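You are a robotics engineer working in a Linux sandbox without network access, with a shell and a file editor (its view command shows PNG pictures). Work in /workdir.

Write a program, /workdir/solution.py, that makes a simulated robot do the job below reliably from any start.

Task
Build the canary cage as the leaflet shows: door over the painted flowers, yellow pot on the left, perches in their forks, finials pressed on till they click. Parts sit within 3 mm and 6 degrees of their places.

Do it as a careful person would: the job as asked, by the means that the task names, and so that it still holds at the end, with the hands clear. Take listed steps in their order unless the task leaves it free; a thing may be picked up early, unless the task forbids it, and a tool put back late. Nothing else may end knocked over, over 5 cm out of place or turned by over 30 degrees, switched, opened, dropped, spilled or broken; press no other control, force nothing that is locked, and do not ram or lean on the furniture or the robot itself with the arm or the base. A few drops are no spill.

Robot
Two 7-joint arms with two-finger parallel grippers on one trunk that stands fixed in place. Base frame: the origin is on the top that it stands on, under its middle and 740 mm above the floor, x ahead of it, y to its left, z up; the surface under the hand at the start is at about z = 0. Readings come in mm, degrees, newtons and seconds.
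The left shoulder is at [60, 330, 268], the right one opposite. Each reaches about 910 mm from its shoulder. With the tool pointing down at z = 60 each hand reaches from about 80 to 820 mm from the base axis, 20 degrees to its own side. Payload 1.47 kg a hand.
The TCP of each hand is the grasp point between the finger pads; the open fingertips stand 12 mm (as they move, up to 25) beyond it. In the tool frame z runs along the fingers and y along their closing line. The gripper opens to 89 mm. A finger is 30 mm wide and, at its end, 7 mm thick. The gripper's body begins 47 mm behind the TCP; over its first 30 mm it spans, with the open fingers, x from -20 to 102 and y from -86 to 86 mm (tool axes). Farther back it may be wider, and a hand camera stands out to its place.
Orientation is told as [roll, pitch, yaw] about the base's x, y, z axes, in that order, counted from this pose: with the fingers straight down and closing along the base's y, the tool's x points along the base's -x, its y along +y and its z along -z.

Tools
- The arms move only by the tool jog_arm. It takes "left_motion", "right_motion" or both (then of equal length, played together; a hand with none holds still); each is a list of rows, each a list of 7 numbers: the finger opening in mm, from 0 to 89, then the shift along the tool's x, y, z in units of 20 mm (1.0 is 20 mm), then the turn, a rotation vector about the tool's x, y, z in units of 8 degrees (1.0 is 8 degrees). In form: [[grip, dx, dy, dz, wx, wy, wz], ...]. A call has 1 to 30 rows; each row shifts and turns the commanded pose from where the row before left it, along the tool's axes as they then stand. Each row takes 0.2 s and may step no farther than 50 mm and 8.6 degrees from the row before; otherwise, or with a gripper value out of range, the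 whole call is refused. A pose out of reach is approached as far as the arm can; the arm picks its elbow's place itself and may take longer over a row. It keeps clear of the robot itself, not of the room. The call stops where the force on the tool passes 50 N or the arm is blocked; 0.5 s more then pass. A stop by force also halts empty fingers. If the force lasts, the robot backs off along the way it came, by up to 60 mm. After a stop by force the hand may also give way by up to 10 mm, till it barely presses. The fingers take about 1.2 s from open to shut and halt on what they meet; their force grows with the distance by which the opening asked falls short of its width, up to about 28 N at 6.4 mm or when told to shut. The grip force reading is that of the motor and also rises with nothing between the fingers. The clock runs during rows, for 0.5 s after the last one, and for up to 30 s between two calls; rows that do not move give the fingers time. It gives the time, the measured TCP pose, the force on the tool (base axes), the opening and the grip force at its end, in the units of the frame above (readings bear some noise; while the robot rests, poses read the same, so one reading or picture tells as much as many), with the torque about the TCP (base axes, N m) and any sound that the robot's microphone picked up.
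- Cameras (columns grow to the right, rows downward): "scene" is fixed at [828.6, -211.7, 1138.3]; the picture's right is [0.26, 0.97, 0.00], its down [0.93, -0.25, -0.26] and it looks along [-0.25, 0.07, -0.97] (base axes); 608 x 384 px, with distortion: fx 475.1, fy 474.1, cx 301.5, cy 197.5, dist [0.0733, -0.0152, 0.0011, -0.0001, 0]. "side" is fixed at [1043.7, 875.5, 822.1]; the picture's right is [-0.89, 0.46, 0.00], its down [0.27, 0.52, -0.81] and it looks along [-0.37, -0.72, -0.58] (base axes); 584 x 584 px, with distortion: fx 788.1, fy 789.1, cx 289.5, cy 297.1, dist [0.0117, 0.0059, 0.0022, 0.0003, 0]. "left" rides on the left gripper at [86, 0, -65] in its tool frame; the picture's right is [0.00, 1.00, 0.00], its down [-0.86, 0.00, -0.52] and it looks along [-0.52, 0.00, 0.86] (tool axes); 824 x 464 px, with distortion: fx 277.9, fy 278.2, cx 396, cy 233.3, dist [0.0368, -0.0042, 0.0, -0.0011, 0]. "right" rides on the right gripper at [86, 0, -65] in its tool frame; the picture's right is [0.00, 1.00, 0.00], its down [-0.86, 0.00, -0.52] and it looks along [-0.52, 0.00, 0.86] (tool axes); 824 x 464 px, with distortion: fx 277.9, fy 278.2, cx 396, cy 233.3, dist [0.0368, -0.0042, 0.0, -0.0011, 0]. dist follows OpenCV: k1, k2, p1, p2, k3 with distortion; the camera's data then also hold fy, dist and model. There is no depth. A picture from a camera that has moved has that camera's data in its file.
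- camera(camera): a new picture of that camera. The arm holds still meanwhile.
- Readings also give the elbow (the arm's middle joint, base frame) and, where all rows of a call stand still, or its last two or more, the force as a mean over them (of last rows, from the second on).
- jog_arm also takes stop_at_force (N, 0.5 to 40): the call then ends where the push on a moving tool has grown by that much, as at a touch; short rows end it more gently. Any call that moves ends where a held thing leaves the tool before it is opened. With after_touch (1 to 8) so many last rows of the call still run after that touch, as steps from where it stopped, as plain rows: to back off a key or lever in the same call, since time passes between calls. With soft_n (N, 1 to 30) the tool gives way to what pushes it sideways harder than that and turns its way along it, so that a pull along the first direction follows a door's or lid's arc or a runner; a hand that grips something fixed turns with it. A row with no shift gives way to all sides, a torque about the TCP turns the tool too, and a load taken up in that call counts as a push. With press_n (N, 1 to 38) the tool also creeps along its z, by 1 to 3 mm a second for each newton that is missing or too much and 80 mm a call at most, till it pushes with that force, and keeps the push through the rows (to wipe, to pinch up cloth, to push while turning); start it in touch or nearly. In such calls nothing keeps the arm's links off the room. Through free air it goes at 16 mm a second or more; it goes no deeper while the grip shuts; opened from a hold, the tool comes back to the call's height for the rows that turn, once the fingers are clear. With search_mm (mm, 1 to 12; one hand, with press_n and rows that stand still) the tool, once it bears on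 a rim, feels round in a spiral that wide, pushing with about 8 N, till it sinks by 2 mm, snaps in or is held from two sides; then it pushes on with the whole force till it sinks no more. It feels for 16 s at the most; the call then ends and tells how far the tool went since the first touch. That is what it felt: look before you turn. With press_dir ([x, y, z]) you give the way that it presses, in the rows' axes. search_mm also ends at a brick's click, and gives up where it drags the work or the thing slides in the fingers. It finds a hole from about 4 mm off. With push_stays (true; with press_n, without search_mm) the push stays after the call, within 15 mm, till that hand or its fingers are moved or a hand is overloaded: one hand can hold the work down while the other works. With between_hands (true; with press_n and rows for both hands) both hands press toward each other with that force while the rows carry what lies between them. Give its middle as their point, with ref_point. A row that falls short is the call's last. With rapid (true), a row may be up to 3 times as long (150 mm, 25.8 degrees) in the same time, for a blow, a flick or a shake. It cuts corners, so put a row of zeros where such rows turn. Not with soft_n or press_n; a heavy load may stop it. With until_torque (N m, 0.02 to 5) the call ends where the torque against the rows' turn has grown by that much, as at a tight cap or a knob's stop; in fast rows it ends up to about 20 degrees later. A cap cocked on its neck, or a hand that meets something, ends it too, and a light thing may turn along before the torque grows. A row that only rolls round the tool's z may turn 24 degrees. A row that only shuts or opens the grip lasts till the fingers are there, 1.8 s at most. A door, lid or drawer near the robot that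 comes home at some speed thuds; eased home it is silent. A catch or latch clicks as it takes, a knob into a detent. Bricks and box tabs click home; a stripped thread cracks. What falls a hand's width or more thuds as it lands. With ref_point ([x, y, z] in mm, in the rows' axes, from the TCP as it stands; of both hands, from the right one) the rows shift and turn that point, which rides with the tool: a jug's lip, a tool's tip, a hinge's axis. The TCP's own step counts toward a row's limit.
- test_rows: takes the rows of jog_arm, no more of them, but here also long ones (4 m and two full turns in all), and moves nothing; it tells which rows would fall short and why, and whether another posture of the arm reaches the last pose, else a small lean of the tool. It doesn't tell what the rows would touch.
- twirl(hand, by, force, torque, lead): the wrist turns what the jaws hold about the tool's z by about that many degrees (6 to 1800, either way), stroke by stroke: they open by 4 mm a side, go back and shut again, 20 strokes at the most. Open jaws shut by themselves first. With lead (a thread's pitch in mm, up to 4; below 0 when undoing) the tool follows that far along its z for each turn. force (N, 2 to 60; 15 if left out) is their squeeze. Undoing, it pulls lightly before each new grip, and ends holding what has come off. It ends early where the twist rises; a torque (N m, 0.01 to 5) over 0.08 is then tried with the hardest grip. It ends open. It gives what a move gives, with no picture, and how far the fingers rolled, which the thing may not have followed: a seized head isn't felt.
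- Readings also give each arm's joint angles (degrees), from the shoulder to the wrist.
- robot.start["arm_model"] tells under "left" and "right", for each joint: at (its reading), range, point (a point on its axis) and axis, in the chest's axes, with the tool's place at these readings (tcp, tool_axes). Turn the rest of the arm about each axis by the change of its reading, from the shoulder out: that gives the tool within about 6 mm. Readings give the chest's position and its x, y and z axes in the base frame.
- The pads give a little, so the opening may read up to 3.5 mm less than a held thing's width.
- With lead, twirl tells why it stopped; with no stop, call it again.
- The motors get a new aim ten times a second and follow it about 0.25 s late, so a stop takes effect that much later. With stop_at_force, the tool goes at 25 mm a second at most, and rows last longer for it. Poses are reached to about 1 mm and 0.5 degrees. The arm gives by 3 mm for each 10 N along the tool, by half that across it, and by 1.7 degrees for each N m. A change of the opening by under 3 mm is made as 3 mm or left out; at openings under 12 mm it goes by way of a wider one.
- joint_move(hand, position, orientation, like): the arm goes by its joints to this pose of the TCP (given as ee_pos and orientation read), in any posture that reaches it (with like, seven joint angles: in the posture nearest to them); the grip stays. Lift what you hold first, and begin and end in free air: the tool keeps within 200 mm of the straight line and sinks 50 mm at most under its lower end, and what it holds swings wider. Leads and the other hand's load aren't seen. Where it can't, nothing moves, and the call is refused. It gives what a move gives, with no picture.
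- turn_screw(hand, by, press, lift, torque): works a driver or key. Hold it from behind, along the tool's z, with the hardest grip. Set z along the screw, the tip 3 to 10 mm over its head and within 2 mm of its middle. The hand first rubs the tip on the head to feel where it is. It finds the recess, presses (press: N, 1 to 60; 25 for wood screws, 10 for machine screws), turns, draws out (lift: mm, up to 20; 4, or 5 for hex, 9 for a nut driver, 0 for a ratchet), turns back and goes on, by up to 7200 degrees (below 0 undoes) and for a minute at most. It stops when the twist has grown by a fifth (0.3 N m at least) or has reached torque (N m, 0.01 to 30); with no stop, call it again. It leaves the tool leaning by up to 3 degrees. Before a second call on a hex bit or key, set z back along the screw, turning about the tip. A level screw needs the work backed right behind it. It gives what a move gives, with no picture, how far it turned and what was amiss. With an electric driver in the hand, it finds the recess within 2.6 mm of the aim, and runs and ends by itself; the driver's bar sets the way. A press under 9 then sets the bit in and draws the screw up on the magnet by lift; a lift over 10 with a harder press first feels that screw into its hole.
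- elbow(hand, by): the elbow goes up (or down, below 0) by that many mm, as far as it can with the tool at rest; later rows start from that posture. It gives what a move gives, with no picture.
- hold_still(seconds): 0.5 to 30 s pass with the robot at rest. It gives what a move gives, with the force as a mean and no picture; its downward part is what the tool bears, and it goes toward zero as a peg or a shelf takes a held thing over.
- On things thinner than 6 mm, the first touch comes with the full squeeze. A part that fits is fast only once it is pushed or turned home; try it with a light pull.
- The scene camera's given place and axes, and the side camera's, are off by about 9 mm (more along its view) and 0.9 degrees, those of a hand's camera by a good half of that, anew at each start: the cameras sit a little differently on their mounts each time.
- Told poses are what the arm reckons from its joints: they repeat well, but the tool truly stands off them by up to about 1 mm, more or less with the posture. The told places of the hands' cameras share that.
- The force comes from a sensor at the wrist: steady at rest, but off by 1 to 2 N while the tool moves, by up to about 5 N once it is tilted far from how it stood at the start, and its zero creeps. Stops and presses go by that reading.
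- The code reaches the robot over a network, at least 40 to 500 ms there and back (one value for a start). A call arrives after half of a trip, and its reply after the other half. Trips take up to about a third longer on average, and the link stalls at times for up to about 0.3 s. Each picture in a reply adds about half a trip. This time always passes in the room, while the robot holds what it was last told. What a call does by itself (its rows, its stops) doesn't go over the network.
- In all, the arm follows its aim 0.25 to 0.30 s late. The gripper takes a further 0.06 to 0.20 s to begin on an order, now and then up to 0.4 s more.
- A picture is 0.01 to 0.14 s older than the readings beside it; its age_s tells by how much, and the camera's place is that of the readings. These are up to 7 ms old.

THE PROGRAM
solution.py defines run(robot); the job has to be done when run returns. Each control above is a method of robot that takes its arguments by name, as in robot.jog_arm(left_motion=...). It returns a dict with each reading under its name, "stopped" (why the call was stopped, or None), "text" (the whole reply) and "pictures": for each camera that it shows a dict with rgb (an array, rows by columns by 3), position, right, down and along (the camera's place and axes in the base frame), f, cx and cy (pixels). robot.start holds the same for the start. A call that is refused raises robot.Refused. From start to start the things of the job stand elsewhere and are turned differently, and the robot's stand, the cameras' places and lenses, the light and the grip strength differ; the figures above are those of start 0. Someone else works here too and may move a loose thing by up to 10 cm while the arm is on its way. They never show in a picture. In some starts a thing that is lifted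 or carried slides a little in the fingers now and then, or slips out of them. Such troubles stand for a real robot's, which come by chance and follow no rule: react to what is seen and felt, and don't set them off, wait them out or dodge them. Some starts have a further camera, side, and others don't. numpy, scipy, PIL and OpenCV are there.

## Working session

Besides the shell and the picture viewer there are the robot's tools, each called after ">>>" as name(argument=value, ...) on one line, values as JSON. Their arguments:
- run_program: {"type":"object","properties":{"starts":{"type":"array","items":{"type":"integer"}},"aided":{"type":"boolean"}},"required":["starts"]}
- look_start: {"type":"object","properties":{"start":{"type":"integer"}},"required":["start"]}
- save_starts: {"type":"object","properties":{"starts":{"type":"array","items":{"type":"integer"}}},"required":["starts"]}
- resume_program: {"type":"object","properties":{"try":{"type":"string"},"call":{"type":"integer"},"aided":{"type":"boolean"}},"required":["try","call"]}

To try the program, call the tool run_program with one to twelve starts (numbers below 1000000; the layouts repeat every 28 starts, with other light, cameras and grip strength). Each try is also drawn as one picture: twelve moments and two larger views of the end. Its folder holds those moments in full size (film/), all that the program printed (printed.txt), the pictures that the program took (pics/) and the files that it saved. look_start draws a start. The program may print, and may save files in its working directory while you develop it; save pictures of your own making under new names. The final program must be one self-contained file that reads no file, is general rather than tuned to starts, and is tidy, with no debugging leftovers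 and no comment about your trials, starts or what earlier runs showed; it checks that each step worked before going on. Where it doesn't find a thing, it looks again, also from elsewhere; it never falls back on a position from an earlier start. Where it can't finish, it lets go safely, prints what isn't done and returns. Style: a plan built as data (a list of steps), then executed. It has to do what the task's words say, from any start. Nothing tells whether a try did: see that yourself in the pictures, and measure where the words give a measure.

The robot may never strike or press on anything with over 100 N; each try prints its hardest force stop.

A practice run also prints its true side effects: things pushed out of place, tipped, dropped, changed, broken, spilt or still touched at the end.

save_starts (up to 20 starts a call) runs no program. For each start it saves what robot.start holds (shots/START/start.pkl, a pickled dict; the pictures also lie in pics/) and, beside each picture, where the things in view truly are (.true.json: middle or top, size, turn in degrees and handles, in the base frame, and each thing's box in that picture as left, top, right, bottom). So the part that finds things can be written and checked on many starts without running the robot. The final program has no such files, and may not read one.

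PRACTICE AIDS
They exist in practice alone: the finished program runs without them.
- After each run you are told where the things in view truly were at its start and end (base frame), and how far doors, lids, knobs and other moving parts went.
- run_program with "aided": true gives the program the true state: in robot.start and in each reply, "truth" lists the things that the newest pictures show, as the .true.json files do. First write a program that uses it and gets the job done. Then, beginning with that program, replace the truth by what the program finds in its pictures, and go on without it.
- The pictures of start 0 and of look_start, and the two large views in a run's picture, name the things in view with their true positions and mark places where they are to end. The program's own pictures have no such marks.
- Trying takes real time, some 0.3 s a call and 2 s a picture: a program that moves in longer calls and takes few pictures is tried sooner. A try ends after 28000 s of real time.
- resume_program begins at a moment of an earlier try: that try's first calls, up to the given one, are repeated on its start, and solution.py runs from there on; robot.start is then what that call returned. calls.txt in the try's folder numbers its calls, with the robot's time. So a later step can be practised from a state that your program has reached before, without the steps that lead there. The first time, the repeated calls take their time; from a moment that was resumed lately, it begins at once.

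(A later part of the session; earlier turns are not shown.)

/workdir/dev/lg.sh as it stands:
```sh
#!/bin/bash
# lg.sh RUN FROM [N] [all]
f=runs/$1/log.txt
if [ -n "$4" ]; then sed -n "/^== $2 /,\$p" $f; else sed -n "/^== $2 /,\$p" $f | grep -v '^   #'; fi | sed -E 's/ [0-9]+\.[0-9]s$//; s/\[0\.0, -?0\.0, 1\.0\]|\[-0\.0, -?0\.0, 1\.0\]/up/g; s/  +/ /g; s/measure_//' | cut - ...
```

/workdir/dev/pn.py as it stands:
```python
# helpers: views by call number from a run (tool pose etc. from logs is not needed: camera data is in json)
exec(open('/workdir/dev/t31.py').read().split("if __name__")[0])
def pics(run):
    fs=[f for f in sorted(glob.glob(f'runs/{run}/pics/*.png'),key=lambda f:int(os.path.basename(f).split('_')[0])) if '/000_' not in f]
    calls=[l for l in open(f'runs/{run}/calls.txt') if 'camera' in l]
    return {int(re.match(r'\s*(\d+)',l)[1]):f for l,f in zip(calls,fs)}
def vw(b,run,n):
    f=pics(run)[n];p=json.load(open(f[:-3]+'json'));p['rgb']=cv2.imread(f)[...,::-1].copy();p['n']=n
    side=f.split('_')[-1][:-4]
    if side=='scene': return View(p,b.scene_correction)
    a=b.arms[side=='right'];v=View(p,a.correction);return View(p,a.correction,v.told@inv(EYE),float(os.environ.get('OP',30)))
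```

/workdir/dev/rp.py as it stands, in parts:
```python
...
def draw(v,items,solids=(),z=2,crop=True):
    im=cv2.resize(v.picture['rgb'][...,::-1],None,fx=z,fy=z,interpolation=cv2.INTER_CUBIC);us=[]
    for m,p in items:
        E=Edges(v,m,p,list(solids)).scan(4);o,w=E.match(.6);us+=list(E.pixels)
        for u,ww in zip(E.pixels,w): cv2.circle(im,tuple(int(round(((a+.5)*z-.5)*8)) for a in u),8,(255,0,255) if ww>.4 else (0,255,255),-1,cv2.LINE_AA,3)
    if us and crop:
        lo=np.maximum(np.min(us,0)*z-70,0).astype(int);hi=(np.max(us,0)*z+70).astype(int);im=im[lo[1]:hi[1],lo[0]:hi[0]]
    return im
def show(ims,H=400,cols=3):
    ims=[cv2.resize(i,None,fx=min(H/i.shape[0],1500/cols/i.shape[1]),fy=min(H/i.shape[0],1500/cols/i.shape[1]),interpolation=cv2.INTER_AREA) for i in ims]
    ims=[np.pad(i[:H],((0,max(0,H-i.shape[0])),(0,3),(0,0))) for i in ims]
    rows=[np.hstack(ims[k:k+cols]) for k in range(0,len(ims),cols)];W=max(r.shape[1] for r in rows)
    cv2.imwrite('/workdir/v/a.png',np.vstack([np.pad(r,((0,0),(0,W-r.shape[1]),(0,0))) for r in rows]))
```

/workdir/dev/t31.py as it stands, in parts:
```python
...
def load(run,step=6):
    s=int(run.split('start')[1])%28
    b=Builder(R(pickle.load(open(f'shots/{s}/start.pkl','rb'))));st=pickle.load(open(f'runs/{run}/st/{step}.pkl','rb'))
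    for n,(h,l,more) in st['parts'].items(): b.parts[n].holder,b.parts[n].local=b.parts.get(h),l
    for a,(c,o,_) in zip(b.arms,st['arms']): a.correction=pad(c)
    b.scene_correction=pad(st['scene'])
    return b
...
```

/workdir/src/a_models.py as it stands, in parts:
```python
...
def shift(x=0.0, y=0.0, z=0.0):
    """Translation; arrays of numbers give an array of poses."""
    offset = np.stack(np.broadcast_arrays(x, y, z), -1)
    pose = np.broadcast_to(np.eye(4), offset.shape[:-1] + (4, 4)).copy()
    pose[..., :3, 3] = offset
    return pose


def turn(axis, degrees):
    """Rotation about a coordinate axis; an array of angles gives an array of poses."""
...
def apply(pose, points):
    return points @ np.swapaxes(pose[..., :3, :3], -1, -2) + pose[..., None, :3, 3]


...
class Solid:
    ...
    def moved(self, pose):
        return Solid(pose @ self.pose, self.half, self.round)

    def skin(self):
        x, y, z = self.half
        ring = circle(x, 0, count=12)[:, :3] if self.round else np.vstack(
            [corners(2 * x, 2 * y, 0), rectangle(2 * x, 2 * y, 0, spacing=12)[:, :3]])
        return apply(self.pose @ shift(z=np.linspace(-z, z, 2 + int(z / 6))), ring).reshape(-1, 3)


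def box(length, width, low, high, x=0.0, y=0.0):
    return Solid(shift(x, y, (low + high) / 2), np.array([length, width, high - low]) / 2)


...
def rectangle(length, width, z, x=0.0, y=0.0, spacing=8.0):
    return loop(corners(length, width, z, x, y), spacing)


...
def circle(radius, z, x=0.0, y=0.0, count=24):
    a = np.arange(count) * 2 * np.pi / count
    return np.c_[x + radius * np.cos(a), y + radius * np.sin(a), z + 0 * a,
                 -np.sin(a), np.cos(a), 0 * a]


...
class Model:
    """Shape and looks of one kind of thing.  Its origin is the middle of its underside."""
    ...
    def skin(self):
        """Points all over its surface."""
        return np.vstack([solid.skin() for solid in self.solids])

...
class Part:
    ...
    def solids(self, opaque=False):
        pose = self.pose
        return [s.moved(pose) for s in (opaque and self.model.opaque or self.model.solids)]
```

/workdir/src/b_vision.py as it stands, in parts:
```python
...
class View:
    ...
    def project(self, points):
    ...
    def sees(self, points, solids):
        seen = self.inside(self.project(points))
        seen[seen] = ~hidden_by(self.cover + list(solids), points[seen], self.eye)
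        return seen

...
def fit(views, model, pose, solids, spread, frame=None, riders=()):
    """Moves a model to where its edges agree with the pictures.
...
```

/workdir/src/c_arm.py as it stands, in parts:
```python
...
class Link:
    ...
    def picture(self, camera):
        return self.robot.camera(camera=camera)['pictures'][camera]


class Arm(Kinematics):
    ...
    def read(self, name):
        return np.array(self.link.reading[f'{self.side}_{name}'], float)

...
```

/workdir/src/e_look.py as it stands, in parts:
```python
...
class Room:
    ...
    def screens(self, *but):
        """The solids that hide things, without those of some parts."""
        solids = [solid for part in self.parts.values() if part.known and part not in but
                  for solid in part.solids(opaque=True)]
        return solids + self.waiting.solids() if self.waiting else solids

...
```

>>> run_program(starts=[29,31,32,37,38,43,46,47,49,50,55,61])

```text
start 29: the program ran to its end; ended at 111 s after 56 calls; force stops 1, the hardest at 93 N; side effects: none; picture: runs/028_start29/film.png
truly, at the start (base frame, mm): cage base middle [475.0, -3.0, 17.0], turned -131.0 degrees; floor tray middle [726.0, -75.0, 23.0], turned 134.0 degrees; cage roof middle [671.0, -223.0, 65.0], turned 137.0 degrees; corner post middle [90.0, 193.0, 106.0], turned 130.0 degrees; corner post middle [132.0, 229.0, 106.0], turned 130.0 degrees; corner post middle [173.0, 265.0, 106.0], turned 130.0 degrees; corner post middle [215.0, 300.0, 106.0], turned 130.0 degrees; door panel middle [299.0, 164.0, 84.0], turned 130.0 degrees; back panel middle [266.0, 136.0, 84.0], turned -50.0 degrees; end panel middle [200.0, 126.0, 84.0], turned 130.0 degrees; end panel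 middle [164.0, 95.0, 84.0], turned 130.0 degrees; perch middle [360.0, 177.0, 28.0], turned 130.0 degrees; perch middle [393.0, 205.0, 28.0], turned 130.0 degrees; seed pot middle [289.0, 268.0, 29.0], turned 130.0 degrees; water pot middle [320.0, 343.0, 29.0], turned -136.0 degrees; finial middle [830.0, -150.0, 23.0], turned 117.0 degrees
truly, at the end (base frame, mm): cage base middle [475.0, -3.0, 17.0], turned -131.0 degrees; floor tray middle [731.0, -68.0, 23.0], turned 134.0 degrees; cage roof middle [673.0, -206.0, 65.0], turned 134.0 degrees; corner post middle [90.0, 193.0, 106.0], turned 130.0 degrees; corner post middle [132.0, 229.0, 106.0], turned 130.0 degrees; corner post middle [173.0, 265.0, 106.0], turned 130.0 degrees; corner post middle [215.0, 300.0, 106.0], turned 130.0 degrees; door panel middle [299.0, 164.0, 84.0], turned 130.0 degrees; back panel middle [266.0, 136.0, 84.0], turned -50.0 degrees; end panel middle [200.0, 126.0, 84.0], turned 130.0 degrees; end panel middle [164.0, 95.0, 84.0], turned 130.0 degrees; perch middle [360.0, 177.0, 28.0], turned 130.0 degrees; perch middle [393.0, 205.0, 28.0], turned 130.0 degrees; seed pot middle [289.0, 268.0, 29.0], turned 130.0 degrees; water pot middle [320.0, 343.0, 29.0], turned -136.0 degrees; finial middle [830.0, -150.0, 23.0], turned 117.0 degrees
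Stopped at front of the base found : the right arm was stopped: stopped (right hand): the force on the tool passed its limit at 93 N (the readings are from after the stop); the commanded pose is now the measured one

start 31: the program ran to its end; ended at 1872 s after 1049 calls; force stops 0; side effects: none; picture: runs/028_start31/film.png
truly, at the start (base frame, mm): cage base middle [559.0, -140.0, 17.0], turned 178.0 degrees; floor tray middle [676.0, -382.0, 23.0], turned 94.0 degrees; cage roof middle [483.0, -561.0, 65.0], turned -100.0 degrees; corner post middle [433.0, 246.0, 106.0], turned 93.0 degrees; corner post middle [488.0, 248.0, 106.0], turned 93.0 degrees; corner post middle [543.0, 251.0, 106.0], turned 93.0 degrees; corner post middle [598.0, 253.0, 106.0], turned 93.0 degrees; door panel middle [580.0, 94.0, 84.0], turned 93.0 degrees; back panel middle [537.0, 92.0, 84.0], turned -87.0 degrees; end panel middle [479.0, 125.0, 84.0], turned 93.0 degrees; end panel middle [431.0, 123.0, 84.0], turned 93.0 degrees; perch middle [636.0, 67.0, 28.0], turned 93.0 degrees; perch middle [679.0, 68.0, 28.0], turned 93.0 degrees; seed pot middle [636.0, 182.0, 29.0], turned 93.0 degrees; water pot middle [689.0, 270.0, 29.0], turned 67.0 degrees; finial middle [700.0, -561.0, 22.0], turned -43.0 degrees
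truly, at the end (base frame, mm): cage base middle [558.0, -138.0, 17.0], turned 178.0 degrees; floor tray middle [558.0, -139.0, 33.0], turned 178.0 degrees; cage roof middle [558.0, -138.0, 226.0], turned -2.0 degrees; corner post middle [666.0, -72.0, 102.0], turned 178.0 degrees; corner post middle [661.0, -213.0, 102.0], turned 88.0 degrees; corner post middle [450.0, -204.0, 102.0], turned -2.0 degrees; corner post middle [456.0, -64.0, 102.0], turned -92.0 degrees; door panel middle [561.0, -73.0, 104.0], turned 178.0 degrees; back panel middle [556.0, -201.0, 104.0], turned -2.0 degrees; end panel middle [453.0, -134.0, 104.0], turned 88.0 degrees; end panel middle [663.0, -143.0, 104.0], turned -92.0 degrees; perch middle [603.0, -140.0, 109.0], turned 88.0 degrees; perch middle [513.0, -135.0, 109.0], turned 88.0 degrees; seed pot middle [613.0, -141.0, 43.0], turned -105.0 degrees; water pot middle [503.0, -137.0, 43.0], turned 85.0 degrees; finial middle [661.0, -213.0, 197.0], turned -103.0 degrees
built 1049 calls 3990 s

start 32: the program ran to its end; ended at 1298 s after 761 calls; force stops 0; side effects: none; picture: runs/028_start32/film.png
truly, at the start (base frame, mm): cage base middle [590.0, -170.0, 17.0], turned 90.0 degrees; floor tray middle [676.0, -432.0, 23.0], turned 86.0 degrees; cage roof middle [493.0, -468.0, 65.0], turned 86.0 degrees; corner post middle [430.0, 253.0, 106.0], turned 90.0 degrees; corner post middle [485.0, 253.0, 106.0], turned 90.0 degrees; corner post middle [540.0, 253.0, 106.0], turned 90.0 degrees; corner post middle [595.0, 253.0, 106.0], turned 90.0 degrees; door panel middle [570.0, 95.0, 84.0], turned 90.0 degrees; back panel middle [527.0, 95.0, 84.0], turned -90.0 degrees; end panel middle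 [470.0, 130.0, 84.0], turned 90.0 degrees; end panel middle [422.0, 130.0, 84.0], turned 90.0 degrees; perch middle [625.0, 65.0, 28.0], turned 90.0 degrees; perch middle [668.0, 65.0, 28.0], turned 90.0 degrees; seed pot middle [630.0, 180.0, 29.0], turned 90.0 degrees; water pot middle [667.0, 254.0, 29.0], turned -9.0 degrees; finial middle [748.0, -552.0, 15.0], turned 22.0 degrees
truly, at the end (base frame, mm): cage base middle [590.0, -170.0, 17.0], turned 90.0 degrees; floor tray middle [590.0, -170.0, 33.0], turned -90.0 degrees; cage roof middle [589.0, -171.0, 226.0], turned -90.0 degrees; corner post middle [660.0, -275.0, 102.0], turned 90.0 degrees; corner post middle [520.0, -275.0, 102.0], turned 0.0 degrees; corner post middle [520.0, -65.0, 102.0], turned -90.0 degrees; corner post middle [660.0, -65.0, 102.0], turned 180.0 degrees; door panel middle [655.0, -171.0, 104.0], turned 90.0 degrees; back panel middle [527.0, -169.0, 104.0], turned -90.0 degrees; end panel middle [590.0, -65.0, 104.0], turned 0.0 degrees; end panel middle [590.0, -275.0, 104.0], turned 0.0 degrees; perch middle [590.0, -215.0, 109.0], turned -1.0 degrees; perch middle [589.0, -125.0, 109.0], turned -1.0 degrees; seed pot middle [590.0, -225.0, 43.0], turned -168.0 degrees; water pot middle [590.0, -115.0, 43.0], turned -147.0 degrees; finial middle [660.0, -275.0, 197.0], turned -37.0 degrees
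built 761 calls 2868 s

start 37: the program ran to its end; ended at 1676 s after 973 calls; force stops 0; side effects: none; picture: runs/028_start37/film.png
truly, at the start (base frame, mm): cage base middle [574.0, -154.0, 17.0], turned 180.0 degrees; floor tray middle [679.0, -418.0, 23.0], turned 88.0 degrees; cage roof middle [497.0, -461.0, 65.0], turned 88.0 degrees; corner post middle [430.0, 253.0, 106.0], turned 90.0 degrees; corner post middle [485.0, 253.0, 106.0], turned 90.0 degrees; corner post middle [540.0, 253.0, 106.0], turned 90.0 degrees; corner post middle [595.0, 253.0, 106.0], turned 90.0 degrees; door panel middle [570.0, 95.0, 84.0], turned 90.0 degrees; back panel middle [527.0, 95.0, 84.0], turned -90.0 degrees; end panel middle [470.0, 130.0, 84.0], turned 90.0 degrees; end panel middle [422.0, 130.0, 84.0], turned 90.0 degrees; perch middle [625.0, 65.0, 28.0], turned 90.0 degrees; perch middle [668.0, 65.0, 28.0], turned 90.0 degrees; seed pot middle [669.0, 220.0, 29.0], turned -38.0 degrees; water pot middle [772.0, 262.0, 18.0], turned 80.0 degrees; finial middle [685.0, -554.0, 23.0], turned 169.0 degrees
truly, at the end (base frame, mm): cage base middle [574.0, -154.0, 17.0], turned 180.0 degrees; floor tray middle [574.0, -154.0, 33.0], turned 180.0 degrees; cage roof middle [574.0, -154.0, 226.0], turned 180.0 degrees; corner post middle [679.0, -84.0, 102.0], turned -180.0 degrees; corner post middle [678.0, -224.0, 102.0], turned 90.0 degrees; corner post middle [469.0, -223.0, 102.0], turned 0.0 degrees; corner post middle [469.0, -83.0, 102.0], turned -90.0 degrees; door panel middle [574.0, -89.0, 104.0], turned 180.0 degrees; back panel middle [573.0, -216.0, 104.0], turned 0.0 degrees; end panel middle [469.0, -154.0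, 104.0], turned 90.0 degrees; end panel middle [679.0, -153.0, 104.0], turned -90.0 degrees; perch middle [618.0, -155.0, 109.0], turned 89.0 degrees; perch middle [528.0, -153.0, 109.0], turned 90.0 degrees; seed pot middle [629.0, -153.0, 43.0], turned -144.0 degrees; water pot middle [519.0, -154.0, 43.0], turned 93.0 degrees; finial middle [678.0, -224.0, 197.0], turned -66.0 degrees
built 973 calls 3440 s

start 38: the program ran to its end; ended at 1589 s after 876 calls; force stops 0; side effects: none; picture: runs/028_start38/film.png
truly, at the start (base frame, mm): cage base middle [548.0, -163.0, 17.0], turned 88.0 degrees; floor tray middle [693.0, -412.0, 23.0], turned -96.0 degrees; cage roof middle [482.0, -470.0, 65.0], turned 93.0 degrees; corner post middle [430.0, 253.0, 106.0], turned 90.0 degrees; corner post middle [485.0, 253.0, 106.0], turned 90.0 degrees; corner post middle [540.0, 253.0, 106.0], turned 90.0 degrees; corner post middle [595.0, 253.0, 106.0], turned 90.0 degrees; door panel middle [570.0, 95.0, 84.0], turned 90.0 degrees; back panel middle [527.0, 95.0, 84.0], turned -90.0 degrees; end panel middle [470.0, 130.0, 84.0], turned 90.0 degrees; end panel middle [422.0, 130.0, 84.0], turned 90.0 degrees; perch middle [625.0, 65.0, 28.0], turned 90.0 degrees; perch middle [668.0, 65.0, 28.0], turned 90.0 degrees; seed pot middle [630.0, 180.0, 29.0], turned 90.0 degrees; water pot middle [736.0, 207.0, 29.0], turned 85.0 degrees; finial middle [758.0, -530.0, 8.0], turned 38.0 degrees
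truly, at the end (base frame, mm): cage base middle [548.0, -163.0, 17.0], turned 88.0 degrees; floor tray middle [548.0, -163.0, 33.0], turned 88.0 degrees; cage roof middle [548.0, -163.0, 226.0], turned -91.0 degrees; corner post middle [615.0, -270.0, 102.0], turned 88.0 degrees; corner post middle [475.0, -266.0, 102.0], turned -2.0 degrees; corner post middle [481.0, -56.0, 102.0], turned -92.0 degrees; corner post middle [621.0, -60.0, 102.0], turned 178.0 degrees; door panel middle [613.0, -166.0, 104.0], turned 88.0 degrees; back panel middle [485.0, -161.0, 104.0], turned -92.0 degrees; end panel middle [551.0, -58.0, 104.0], turned -2.0 degrees; end panel middle [545.0, -268.0, 104.0], turned -2.0 degrees; perch middle [547.0, -207.0, 109.0], turned -2.0 degrees; perch middle [548.0, -118.0, 109.0], turned 178.0 degrees; seed pot middle [547.0, -218.0, 43.0], turned -146.0 degrees; water pot middle [550.0, -109.0, 43.0], turned -1.0 degrees; finial middle [621.0, -60.0, 197.0], turned -118.0 degrees
built 876 calls 3343 s

start 43: the program ran to its end; ended at 1716 s after 992 calls; force stops 0; side effects: none; picture: runs/028_start43/film.png
truly, at the start (base frame, mm): cage base middle [605.0, -159.0, 17.0], turned 11.0 degrees; floor tray middle [671.0, -398.0, 23.0], turned 97.0 degrees; cage roof middle [498.0, -469.0, 65.0], turned 97.0 degrees; corner post middle [430.0, 253.0, 106.0], turned 90.0 degrees; corner post middle [485.0, 253.0, 106.0], turned 90.0 degrees; corner post middle [540.0, 253.0, 106.0], turned 90.0 degrees; corner post middle [595.0, 253.0, 106.0], turned 90.0 degrees; door panel middle [570.0, 95.0, 84.0], turned 90.0 degrees; back panel middle [527.0, 95.0, 84.0], turned -90.0 degrees; end panel middle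 [470.0, 130.0, 84.0], turned 90.0 degrees; end panel middle [422.0, 130.0, 84.0], turned 90.0 degrees; perch middle [625.0, 65.0, 28.0], turned 90.0 degrees; perch middle [668.0, 65.0, 28.0], turned 90.0 degrees; seed pot middle [669.0, 181.0, 29.0], turned 110.0 degrees; water pot middle [714.0, 323.0, 18.0], turned -177.0 degrees; finial middle [713.0, -517.0, 29.0], turned 97.0 degrees
truly, at the end (base frame, mm): cage base middle [510.0, -157.0, 17.0], turned 20.0 degrees; floor tray middle [511.0, -158.0, 33.0], turned -160.0 degrees; cage roof middle [498.0, -469.0, 65.0], turned 97.0 degrees; corner post middle [436.0, -259.0, 102.0], turned 20.0 degrees; corner post middle [633.0, -186.0, 102.0], turned 110.0 degrees; corner post middle [387.0, -128.0, 102.0], turned -70.0 degrees; corner post middle [584.0, -55.0, 102.0], turned -160.0 degrees; door panel middle [532.0, -218.0, 104.0], turned 20.0 degrees; back panel middle [319.0, 71.0, 10.0], turned 112.0 degrees; end panel middle [609.0, -121.0, 104.0], turned 110.0 degrees; end panel middle [411.0, -194.0, 104.0], turned -70.0 degrees; perch middle [491.0, -139.0, 44.0], turned 112.0 degrees; perch middle [481.0, -148.0, 44.0], turned 113.0 degrees; seed pot middle [458.0, -177.0, 43.0], turned 139.0 degrees; water pot middle [515.0, -126.0, 46.0], turned 3.0 degrees; finial middle [713.0, -517.0, 29.0], turned 97.0 degrees
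Stopped at perch fitted : no grasp brings the perch to its place

start 46: the program ran to its end; ended at 1797 s after 1017 calls; force stops 0; side effects: none; picture: runs/028_start46/film.png
truly, at the start (base frame, mm): cage base middle [544.0, -132.0, 17.0], turned 6.0 degrees; floor tray middle [687.0, -349.0, 23.0], turned 91.0 degrees; cage roof middle [478.0, -491.0, 65.0], turned -84.0 degrees; corner post middle [445.0, 264.0, 106.0], turned 88.0 degrees; corner post middle [500.0, 262.0, 106.0], turned 88.0 degrees; corner post middle [555.0, 261.0, 106.0], turned 88.0 degrees; corner post middle [610.0, 259.0, 106.0], turned 88.0 degrees; door panel middle [580.0, 102.0, 84.0], turned 88.0 degrees; back panel middle [537.0, 103.0, 84.0], turned -92.0 degrees; end panel middle [481.0, 140.0, 84.0], turned 88.0 degrees; end panel middle [433.0, 141.0, 84.0], turned 88.0 degrees; perch middle [634.0, 70.0, 28.0], turned 88.0 degrees; perch middle [677.0, 69.0, 28.0], turned 88.0 degrees; seed pot middle [667.0, 185.0, 29.0], turned -58.0 degrees; water pot middle [694.0, 326.0, 18.0], turned -180.0 degrees; finial middle [715.0, -471.0, 29.0], turned 91.0 degrees
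truly, at the end (base frame, mm): cage base middle [544.0, -132.0, 17.0], turned 6.0 degrees; floor tray middle [544.0, -132.0, 33.0], turned -175.0 degrees; cage roof middle [544.0, -132.0, 226.0], turned 6.0 degrees; corner post middle [655.0, -191.0, 102.0], turned 95.0 degrees; corner post middle [433.0, -72.0, 102.0], turned -84.0 degrees; corner post middle [642.0, -52.0, 102.0], turned -174.0 degrees; corner post middle [446.0, -212.0, 102.0], turned 7.0 degrees; door panel middle [550.0, -196.0, 104.0], turned 6.0 degrees; back panel middle [537.0, -69.0, 104.0], turned -174.0 degrees; end panel middle [648.0, -121.0, 104.0], turned 96.0 degrees; end panel middle [439.0, -142.0, 104.0], turned 96.0 degrees; perch middle [500.0, -136.0, 109.0], turned 96.0 degrees; perch middle [589.0, -127.0, 109.0], turned 96.0 degrees; seed pot middle [489.0, -136.0, 43.0], turned -35.0 degrees; water pot middle [599.0, -126.0, 43.0], turned 147.0 degrees; finial middle [446.0, -211.0, 197.0], turned 95.0 degrees
built 1017 calls 3749 s

start 47: the program ran to its end; ended at 2426 s after 1227 calls; force stops 0; side effects: none; picture: runs/028_start47/film.png
truly, at the start (base frame, mm): cage base middle [613.0, -172.0, 17.0], turned -100.0 degrees; floor tray middle [678.0, -417.0, 23.0], turned 90.0 degrees; cage roof middle [498.0, -465.0, 65.0], turned 90.0 degrees; corner post middle [430.0, 253.0, 106.0], turned 90.0 degrees; corner post middle [485.0, 253.0, 106.0], turned 90.0 degrees; corner post middle [540.0, 253.0, 106.0], turned 90.0 degrees; corner post middle [595.0, 253.0, 106.0], turned 90.0 degrees; door panel middle [570.0, 95.0, 84.0], turned 90.0 degrees; back panel middle [527.0, 95.0, 84.0], turned -90.0 degrees; end panel middle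 [470.0, 130.0, 84.0], turned 90.0 degrees; end panel middle [422.0, 130.0, 84.0], turned 90.0 degrees; perch middle [625.0, 65.0, 28.0], turned 90.0 degrees; perch middle [668.0, 65.0, 28.0], turned 90.0 degrees; seed pot middle [711.0, 97.0, 29.0], turned -69.0 degrees; water pot middle [744.0, 320.0, 18.0], turned 161.0 degrees; finial middle [688.0, -534.0, 23.0], turned 134.0 degrees
truly, at the end (base frame, mm): cage base middle [613.0, -172.0, 17.0], turned -100.0 degrees; floor tray middle [613.0, -172.0, 33.0], turned -100.0 degrees; cage roof middle [613.0, -171.0, 226.0], turned -99.0 degrees; corner post middle [526.0, -264.0, 102.0], turned -10.0 degrees; corner post middle [664.0, -287.0, 102.0], turned 80.0 degrees; corner post middle [700.0, -80.0, 102.0], turned 170.0 degrees; corner post middle [562.0, -56.0, 102.0], turned -100.0 degrees; door panel middle [549.0, -161.0, 104.0], turned -100.0 degrees; back panel middle [675.0, -183.0, 104.0], turned 80.0 degrees; end panel middle [595.0, -275.0, 104.0], turned -10.0 degrees; end panel middle [631.0, -68.0, 104.0], turned -10.0 degrees; perch middle [621.0, -129.0, 109.0], turned -10.0 degrees; perch middle [606.0, -216.0, 109.0], turned -10.0 degrees; seed pot middle [622.0, -118.0, 43.0], turned -146.0 degrees; water pot middle [604.0, -226.0, 43.0], turned 102.0 degrees; finial middle [526.0, -264.0, 197.0], turned -104.0 degrees
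Stopped at finial put on : no grasp brings the finial to its place

start 49: the program ran to its end; ended at 1836 s after 1024 calls; force stops 0; side effects: none; picture: runs/028_start49/film.png
truly, at the start (base frame, mm): cage base middle [661.0, -167.0, 17.0], turned -90.0 degrees; floor tray middle [664.0, -418.0, 23.0], turned 91.0 degrees; cage roof middle [480.0, -440.0, 65.0], turned -87.0 degrees; corner post middle [430.0, 253.0, 106.0], turned 90.0 degrees; corner post middle [485.0, 253.0, 106.0], turned 90.0 degrees; corner post middle [540.0, 253.0, 106.0], turned 90.0 degrees; corner post middle [595.0, 253.0, 106.0], turned 90.0 degrees; door panel middle [570.0, 95.0, 84.0], turned 90.0 degrees; back panel middle [527.0, 95.0, 84.0], turned -90.0 degrees; end panel middle [470.0, 130.0, 84.0], turned 90.0 degrees; end panel middle [422.0, 130.0, 84.0], turned 90.0 degrees; perch middle [625.0, 65.0, 28.0], turned 90.0 degrees; perch middle [668.0, 65.0, 28.0], turned 90.0 degrees; seed pot middle [630.0, 180.0, 29.0], turned 90.0 degrees; water pot middle [713.0, 195.0, 29.0], turned -1.0 degrees; finial middle [774.0, -516.0, 8.0], turned -114.0 degrees
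truly, at the end (base frame, mm): cage base middle [622.0, -176.0, 17.0], turned -90.0 degrees; floor tray middle [622.0, -176.0, 33.0], turned -90.0 degrees; cage roof middle [622.0, -176.0, 226.0], turned 90.0 degrees; corner post middle [552.0, -282.0, 102.0], turned 0.0 degrees; corner post middle [692.0, -281.0, 102.0], turned 90.0 degrees; corner post middle [692.0, -71.0, 102.0], turned 180.0 degrees; corner post middle [552.0, -71.0, 102.0], turned -90.0 degrees; door panel middle [558.0, -177.0, 104.0], turned -90.0 degrees; back panel middle [685.0, -176.0, 104.0], turned 90.0 degrees; end panel middle [622.0, -281.0, 104.0], turned 0.0 degrees; end panel middle [623.0, -71.0, 104.0], turned 0.0 degrees; perch middle [622.0, -132.0, 109.0], turned 0.0 degrees; perch middle [622.0, -221.0, 109.0], turned 0.0 degrees; seed pot middle [622.0, -120.0, 43.0], turned 172.0 degrees; water pot middle [622.0, -231.0, 43.0], turned -6.0 degrees; finial middle [692.0, -281.0, 197.0], turned 129.0 degrees
built 1024 calls 3782 s

start 50: the program ran to its end; ended at 1877 s after 1022 calls; force stops 0; side effects: none; picture: runs/028_start50/film.png
truly, at the start (base frame, mm): cage base middle [582.0, -142.0, 17.0], turned -174.0 degrees; floor tray middle [697.0, -378.0, 23.0], turned -85.0 degrees; cage roof middle [482.0, -418.0, 65.0], turned 85.0 degrees; corner post middle [436.0, 250.0, 106.0], turned 93.0 degrees; corner post middle [491.0, 252.0, 106.0], turned 93.0 degrees; corner post middle [546.0, 255.0, 106.0], turned 93.0 degrees; corner post middle [601.0, 258.0, 106.0], turned 93.0 degrees; door panel middle [583.0, 99.0, 84.0], turned 93.0 degrees; back panel middle [540.0, 96.0, 84.0], turned -87.0 degrees; end panel middle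 [482.0, 129.0, 84.0], turned 93.0 degrees; end panel middle [434.0, 126.0, 84.0], turned 93.0 degrees; perch middle [640.0, 71.0, 28.0], turned 93.0 degrees; perch middle [683.0, 73.0, 28.0], turned 93.0 degrees; seed pot middle [639.0, 186.0, 29.0], turned 93.0 degrees; water pot middle [778.0, 271.0, 17.0], turned -90.0 degrees; finial middle [682.0, -511.0, 29.0], turned 85.0 degrees
truly, at the end (base frame, mm): cage base middle [546.0, -155.0, 17.0], turned -173.0 degrees; floor tray middle [546.0, -156.0, 33.0], turned 6.0 degrees; cage roof middle [547.0, -154.0, 226.0], turned -173.0 degrees; corner post middle [642.0, -73.0, 102.0], turned -173.0 degrees; corner post middle [658.0, -212.0, 102.0], turned 97.0 degrees; corner post middle [449.0, -237.0, 102.0], turned 6.0 degrees; corner post middle [433.0, -98.0, 102.0], turned -83.0 degrees; door panel middle [538.0, -91.0, 104.0], turned -173.0 degrees; back panel middle [553.0, -218.0, 104.0], turned 7.0 degrees; end panel middle [441.0, -167.0, 104.0], turned 97.0 degrees; end panel middle [650.0, -143.0, 104.0], turned 96.0 degrees; perch middle [590.0, -149.0, 109.0], turned 97.0 degrees; perch middle [501.0, -161.0, 109.0], turned 97.0 degrees; seed pot middle [600.0, -149.0, 43.0], turned -87.0 degrees; water pot middle [491.0, -162.0, 43.0], turned -14.0 degrees; finial middle [433.0, -98.0, 197.0], turned 76.0 degrees
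Stopped at finial put on : no grasp brings the finial to its place

start 55: the program ran to its end; ended at 3238 s after 1654 calls; force stops 0; side effects: none; picture: runs/028_start55/film.png
truly, at the start (base frame, mm): cage base middle [581.0, -164.0, 17.0], turned 95.0 degrees; floor tray middle [678.0, -417.0, 23.0], turned 90.0 degrees; cage roof middle [498.0, -465.0, 65.0], turned 90.0 degrees; corner post middle [430.0, 253.0, 106.0], turned 90.0 degrees; corner post middle [485.0, 253.0, 106.0], turned 90.0 degrees; corner post middle [540.0, 253.0, 106.0], turned 90.0 degrees; corner post middle [595.0, 253.0, 106.0], turned 90.0 degrees; door panel middle [570.0, 95.0, 84.0], turned 90.0 degrees; back panel middle [527.0, 95.0, 84.0], turned -90.0 degrees; end panel middle [470.0, 130.0, 84.0], turned 90.0 degrees; end panel middle [422.0, 130.0, 84.0], turned 90.0 degrees; perch middle [625.0, 65.0, 28.0], turned 90.0 degrees; perch middle [668.0, 65.0, 28.0], turned 90.0 degrees; seed pot middle [630.0, 180.0, 29.0], turned 90.0 degrees; water pot middle [658.0, 322.0, 18.0], turned 173.0 degrees; finial middle [705.0, -540.0, 29.0], turned 90.0 degrees
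truly, at the end (base frame, mm): cage base middle [588.0, -158.0, 17.0], turned 99.0 degrees; floor tray middle [588.0, -158.0, 33.0], turned -81.0 degrees; cage roof middle [589.0, -158.0, 226.0], turned -81.0 degrees; corner post middle [674.0, -250.0, 102.0], turned 99.0 degrees; corner post middle [536.0, -273.0, 102.0], turned 9.0 degrees; corner post middle [502.0, -66.0, 102.0], turned -80.0 degrees; corner post middle [641.0, -43.0, 102.0], turned -171.0 degrees; door panel middle [653.0, -147.0, 104.0], turned 99.0 degrees; back panel middle [526.0, -168.0, 104.0], turned -81.0 degrees; end panel middle [572.0, -54.0, 104.0], turned 9.0 degrees; end panel middle [605.0, -262.0, 104.0], turned 9.0 degrees; perch middle [598.0, -201.0, 109.0], turned 9.0 degrees; perch middle [583.0, -114.0, 109.0], turned 9.0 degrees; seed pot middle [596.0, -212.0, 43.0], turned -150.0 degrees; water pot middle [579.0, -104.0, 43.0], turned -158.0 degrees; finial middle [641.0, -43.0, 197.0], turned -178.0 degrees
built 1654 calls 5993 s

start 61: the program ran to its end; ended at 2039 s after 1064 calls; force stops 0; side effects: none; picture: runs/028_start61/film.png
truly, at the start (base frame, mm): cage base middle [568.0, -185.0, 17.0], turned 93.0 degrees; floor tray middle [656.0, -430.0, 23.0], turned 92.0 degrees; cage roof middle [489.0, -602.0, 65.0], turned 88.0 degrees; corner post middle [430.0, 253.0, 106.0], turned 90.0 degrees; corner post middle [485.0, 253.0, 106.0], turned 90.0 degrees; corner post middle [540.0, 253.0, 106.0], turned 90.0 degrees; corner post middle [595.0, 253.0, 106.0], turned 90.0 degrees; door panel middle [570.0, 95.0, 84.0], turned 90.0 degrees; back panel middle [527.0, 95.0, 84.0], turned -90.0 degrees; end panel middle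 [470.0, 130.0, 84.0], turned 90.0 degrees; end panel middle [422.0, 130.0, 84.0], turned 90.0 degrees; perch middle [625.0, 65.0, 28.0], turned 90.0 degrees; perch middle [668.0, 65.0, 28.0], turned 90.0 degrees; seed pot middle [630.0, 180.0, 29.0], turned 90.0 degrees; water pot middle [744.0, 319.0, 18.0], turned -4.0 degrees; finial middle [687.0, -552.0, 29.0], turned 92.0 degrees
truly, at the end (base frame, mm): cage base middle [568.0, -185.0, 17.0], turned 93.0 degrees; floor tray middle [568.0, -185.0, 33.0], turned -87.0 degrees; cage roof middle [568.0, -185.0, 226.0], turned -87.0 degrees; corner post middle [644.0, -286.0, 102.0], turned 93.0 degrees; corner post middle [504.0, -294.0, 102.0], turned 3.0 degrees; corner post middle [493.0, -84.0, 102.0], turned -87.0 degrees; corner post middle [632.0, -76.0, 102.0], turned -177.0 degrees; door panel middle [633.0, -181.0, 104.0], turned 93.0 degrees; back panel middle [505.0, -189.0, 104.0], turned -87.0 degrees; end panel middle [574.0, -290.0, 104.0], turned 3.0 degrees; end panel middle [563.0, -80.0, 104.0], turned 3.0 degrees; perch middle [570.0, -230.0, 109.0], turned 3.0 degrees; perch middle [566.0, -140.0, 109.0], turned 3.0 degrees; seed pot middle [571.0, -239.0, 43.0], turned -122.0 degrees; water pot middle [565.0, -129.0, 43.0], turned -111.0 degrees; finial middle [644.0, -286.0, 197.0], turned 40.0 degrees
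built 1064 calls 4016 s
```

```bash
cd /workdir
for s in 29 31 32 37 38 43 46 47 49 50 55 61; do echo "--- $s"; grep -E '^==|!!' runs/028_start$s/log.txt | grep -B1 '!!' | grep -v '^--' | sed 's/  call.*//' | cut -c1-90 | uniq -c | head -24; done; W=200 dev/lg.sh 028_start29 1 12; dev/lg.sh 028_start29 3 14 all
```

```text
--- 29
      1 == 3 front of the base found
      1  !! Trouble the right arm was stopped: stopped (right hand): the force on the tool passed 
--- 31
--- 32
--- 37
      1 == 9 blue pot fitted
      1  !! Slipped it slipped out of the left hand
--- 38
--- 43
      1 == 14 back panel fitted
      1  !! Trouble the back panel does not go in
      1  !! Trouble the back panel is not where it was
      1 == 15 end panel fitted
      1  !! NoWay the left arm has no clear way
      1 == 16 end panel fitted
      1  !! Trouble the end panel 2 is not where it was
      1 == 18 perch fitted
      8  !! Trouble no grasp brings the perch to its place
--- 46
      1 == 8 yellow pot fitted
      1  !! Trouble the yellow pot is not where it was
      1 == 15 end panel fitted
      1  !! NoWay the left arm has no clear way
--- 47
      1 == 16 end panel fitted
      1  !! Slipped it slipped out of the right hand
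      1  !! NoWay the right arm does not reach that far
      1 == 17 door panel fitted
      1  !! Slipped it slipped out of the right hand
      1  !! NoWay the right arm does not reach that far
      3  !! Trouble the door panel is not where it was
      1  !! Trouble the fingers did not get hold of the door panel
      3  !! Trouble the door panel is not where it was
      1  !! Trouble the fingers did not get hold of the door panel
      1 == 24 finial put on
      1  !! Slipped it slipped out of the right hand
      1  !! Trouble no grasp brings the finial to its place
      1 == 26 finial put on
     10  !! Trouble no grasp brings the finial to its place
--- 49
--- 50
      1 == 28 finial put on
     10  !! Trouble no grasp brings the finial to its place
--- 55
      1 == 17 door panel fitted
      3  !! Trouble the door panel does not go in
--- 61
      1 == 9 blue pot fitted
      1  !! Slipped it slipped out of the left hand
      1 == 15 end panel fitted
      2  !! Slipped it slipped out of the right hand
      1  !! Trouble no grasp brings the end panel to its place
== 1 base and kit found call 4 real 12
 fit find_big_things<run roof pics[5] sup 0.46 n184 d[-9.5 -0.1 0.2 -0.1 -0.1 0.9] -> (681.1 -238.2 0.2|137.3|up) 0.1s 
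 fit find_big_things<run base pics[5] sup 0.74 n242 d[ 6. 2.6 0.5 0.2 -0.2 1.6] -> (474.8 -14.5 0.5|49.4|up) 0.1s 
 fit find_big_things<run board pics[5] sup 0.52 n332 d[-0.4 -1.6 0.2 0. 0. 2.3] -> (268.8 184.9 0.2|40.8|up) 0.2s 
 cast [0.01, 0.02]
 fit find_mat<run mat pics[6] sup 0.11 n107 d[-8.6 7. -0. -0. 0. -0.9] -> (723.3 -176.0 -0.0|-133.6|up) 0.1s 
 fit find_mat<run mat pics[6] sup 0.14 n93 d[ 0.4 -2.9 0. 0. 0. -4.5] -> (630.6 -296.2 0.0|-137.2|up) 0.1s 
 fit find_mat<run mat pics[6] sup 0.12 n107 d[-0.3 3.5 0. 0. -0. -0.6] -> (726.4 -162.8 0.0|47.1|up) 0.1s 
== 2 cameras calibrated call 6 real 41
 calibrate [-1.9, -1.19, 19.92, 0.65, -0.13, 0.24, -0.71, 0.41, -1.92] (475.1 -3.9 0.5|49.2|up) 0.14
 cast [0.07, -0.05]
 calibrate [1.23, -3.16, -2.49, 0.16, -0.41, 0.54, 0.02, 0.03, -0.64] (474.4 -3.5 0.5|49.1|up) 0.13
== 3 front of the base found call 52 real 185
 #53 t106 joi r [ 503.4 -318.1 318.1] w88.8 F[-0.2 -1. 0.2] j3=1 
 #54 t107 joi r [ 580.2 -138.2 223.6] w84.4 F[-3.3 2.3 13.5] j3=-0 stopped (right hand): the force on the tool passed its limit at 93 N (the readings 
 !! Trouble the right arm was stopped: stopped (right hand): the force on the tool passed its limit at 93 N (the readings are from after the stop); th
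== 99 stand down call 0 real 0
 #55 t110 joi r [ 497.8 -340.6 351.4] w84.0 F[ 0. -0.5 0.2] j3=-0 
 #56 t111 joi r [ 320. -459.9 429.5] w84.0 F[-0.1 -0.4 0. ] j3=-1 
```

View /workdir/runs/028_start29/film.png

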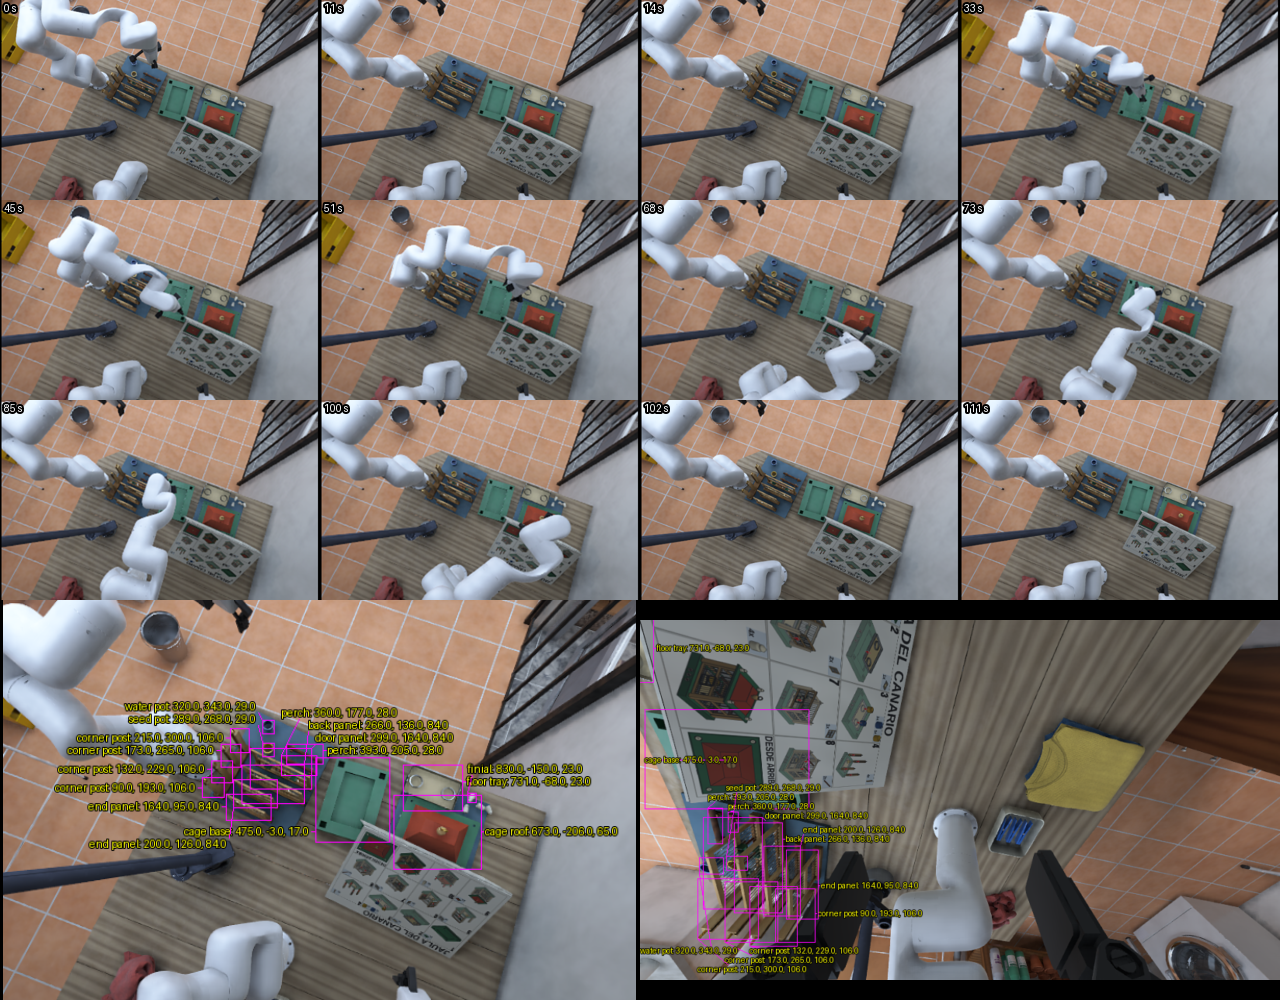

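```bash
cd /workdir; cat > /tmp/a.py <<'E'
exec(open('/workdir/dev/pn.py').read())
os.environ['OP']='89';run='028_start29';b=load(run,3);L=b.parts['leaflet'];print(L.pose)
ims=[];P=pics(run);print(list(P))
for n in [6]+[k for k in P if 28<k<52][:5]:
    v=vw(b,run,n);im=v.picture['rgb'][...,::-1].copy()
    for s,c in zip(L.solids(),((255,0,255),(0,255,255))):
        for u in v.project(s.skin()): cv2.circle(im,tuple(map(int,u)),1,c,-1)
    ims.append(im)
show(ims,420,2)
E
python /tmp/a.py
```

```text
[[   0.8     0.13   -0.58  531.3 ]
 [   0.6    -0.18    0.78 -379.57]
 [   0.     -0.97   -0.22  203.03]
 [   0.      0.      0.      1.  ]]
[5, 6, 10, 14, 19, 23, 26, 33, 37, 42, 46, 49, 52]
```

View /workdir/v/a.png

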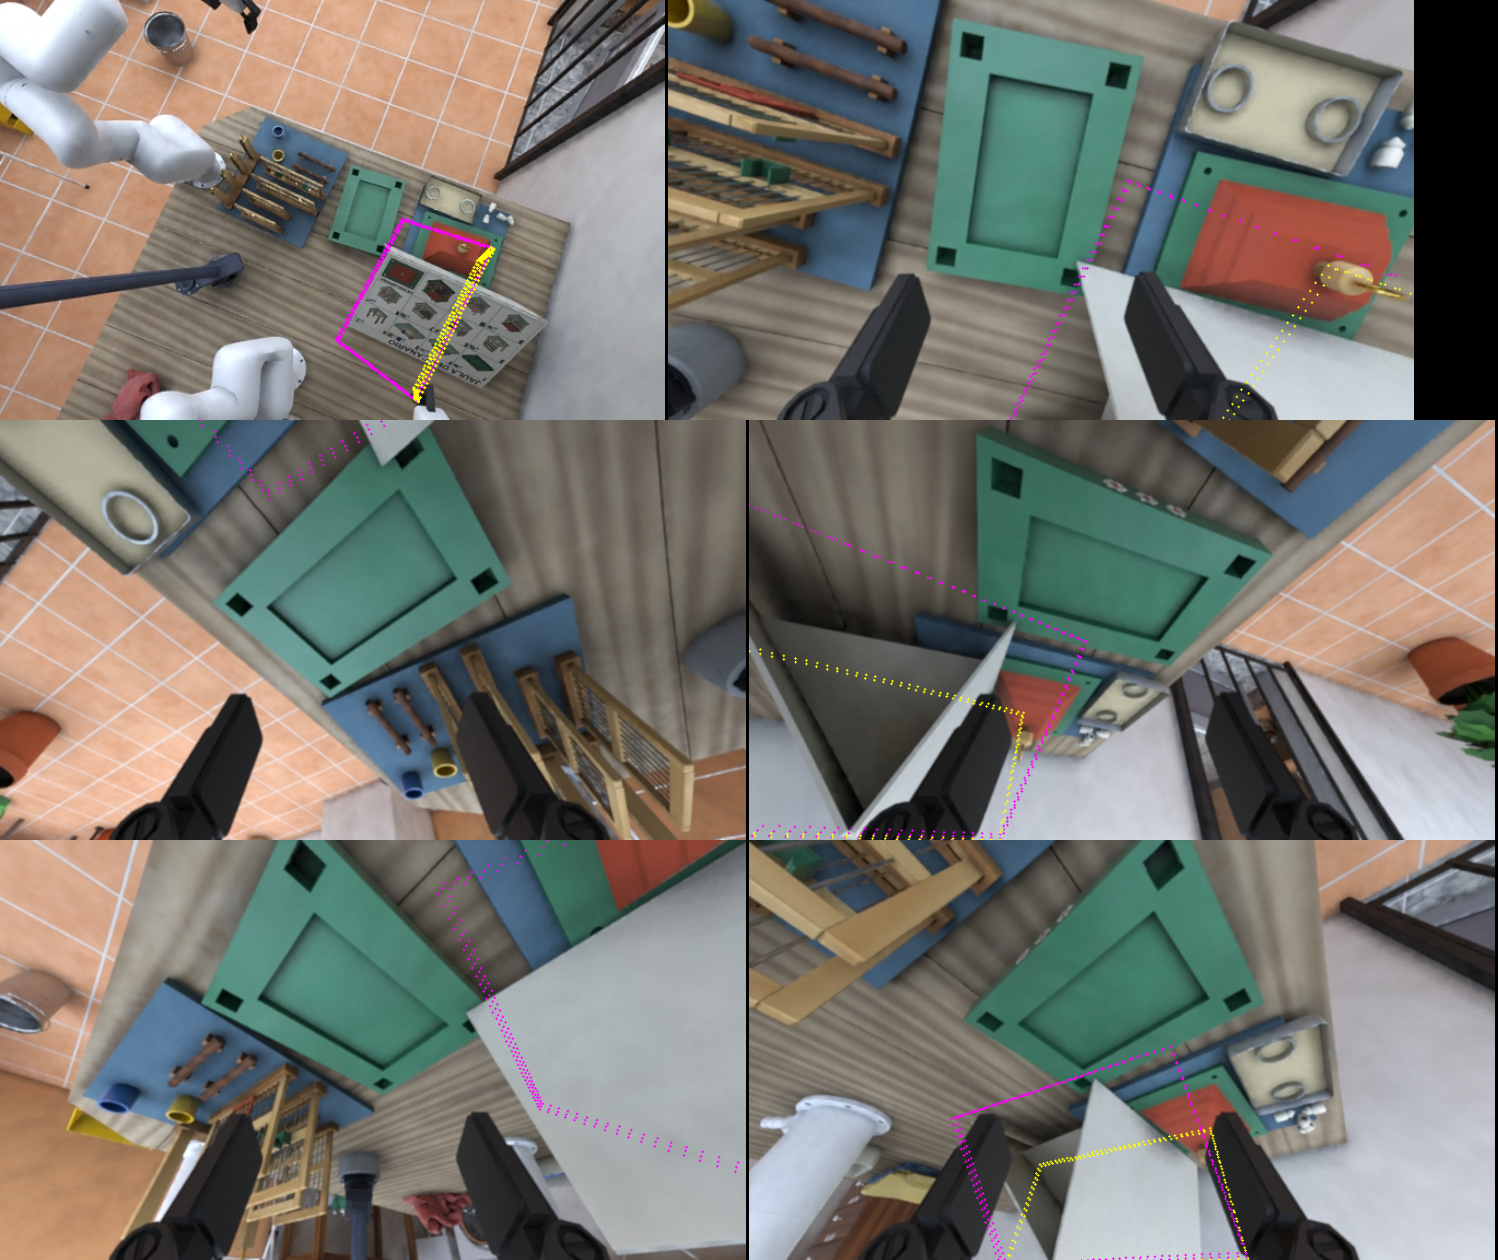

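```bash
cd /workdir; cat > dev/t57.py <<'E'
exec(open('/workdir/dev/pn.py').read())
os.environ['OP']='89'
def lm(w,l,a,d,z0=3.5):
    slope=shift(z=z0)@turn(X,a)
    e=rectangle(w,l,0,y=l/2,spacing=12);e=np.c_[apply(slope,e[:,:3]),e[:,3:]@slope[:3,:3].T]
    return Model(('paper',),[box(w,l,-2,0,y=l/2).moved(slope),box(w,d,0,3,y=d/2)],[e,rectangle(w,d,3,y=d/2,spacing=12)],tint=.3)
D_=[]
for run in ('028_start31','028_start38','028_start49'):
    b=load(run,4);P=pics(run);vs=[vw(b,run,n) for n in P if 6<=n<56];L=b.parts['leaflet']
    vs=[v for v in vs if v.sees(apply(L.pose,L.model.skin),[]).mean()>.2]
    D_.append([vs,L.pose,b.screens(L)])
def ev(p):
    s=0
    for d in D_:
        f=fit(d[0],lm(*p),d[1],d[2],(8,8,.5,.2,.2,2));s+=f.support;d.append(f.pose)
    return s/len(D_)
p=[424,297,62,195];best=ev(p);print(p,best,[len(d[0]) for d in D_])
for it in range(2):
    for k,st in enumerate((3,3,.8,6)):
        for sg in (1,-1):
            while True:
                q=list(p);q[k]+=sg*st/(1+it);s=ev(q)
                if s<=best: break
                p,best=q,s
                for d in D_: d[1]=d[-1]
    print(p,best,flush=True)
ims=[]
for d in D_[:2]:
    f=fit(d[0],lm(*p),d[1],d[2],(8,8,.5,.2,.2,2));ims+=[draw(v,[(lm(*p),f.pose)],d[2],1) for v in d[0][:3]]
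show(ims,400,3)
E
timeout 560 python dev/t57.py
```

```text
[424, 297, 62, 195] 0.6986858789759642 [7, 8, 3]
[421.0, 303.0, 61.2, 189.0] 0.7886224412589117
[421.0, 303.0, 61.2, 189.0] 0.7969238920561642
```

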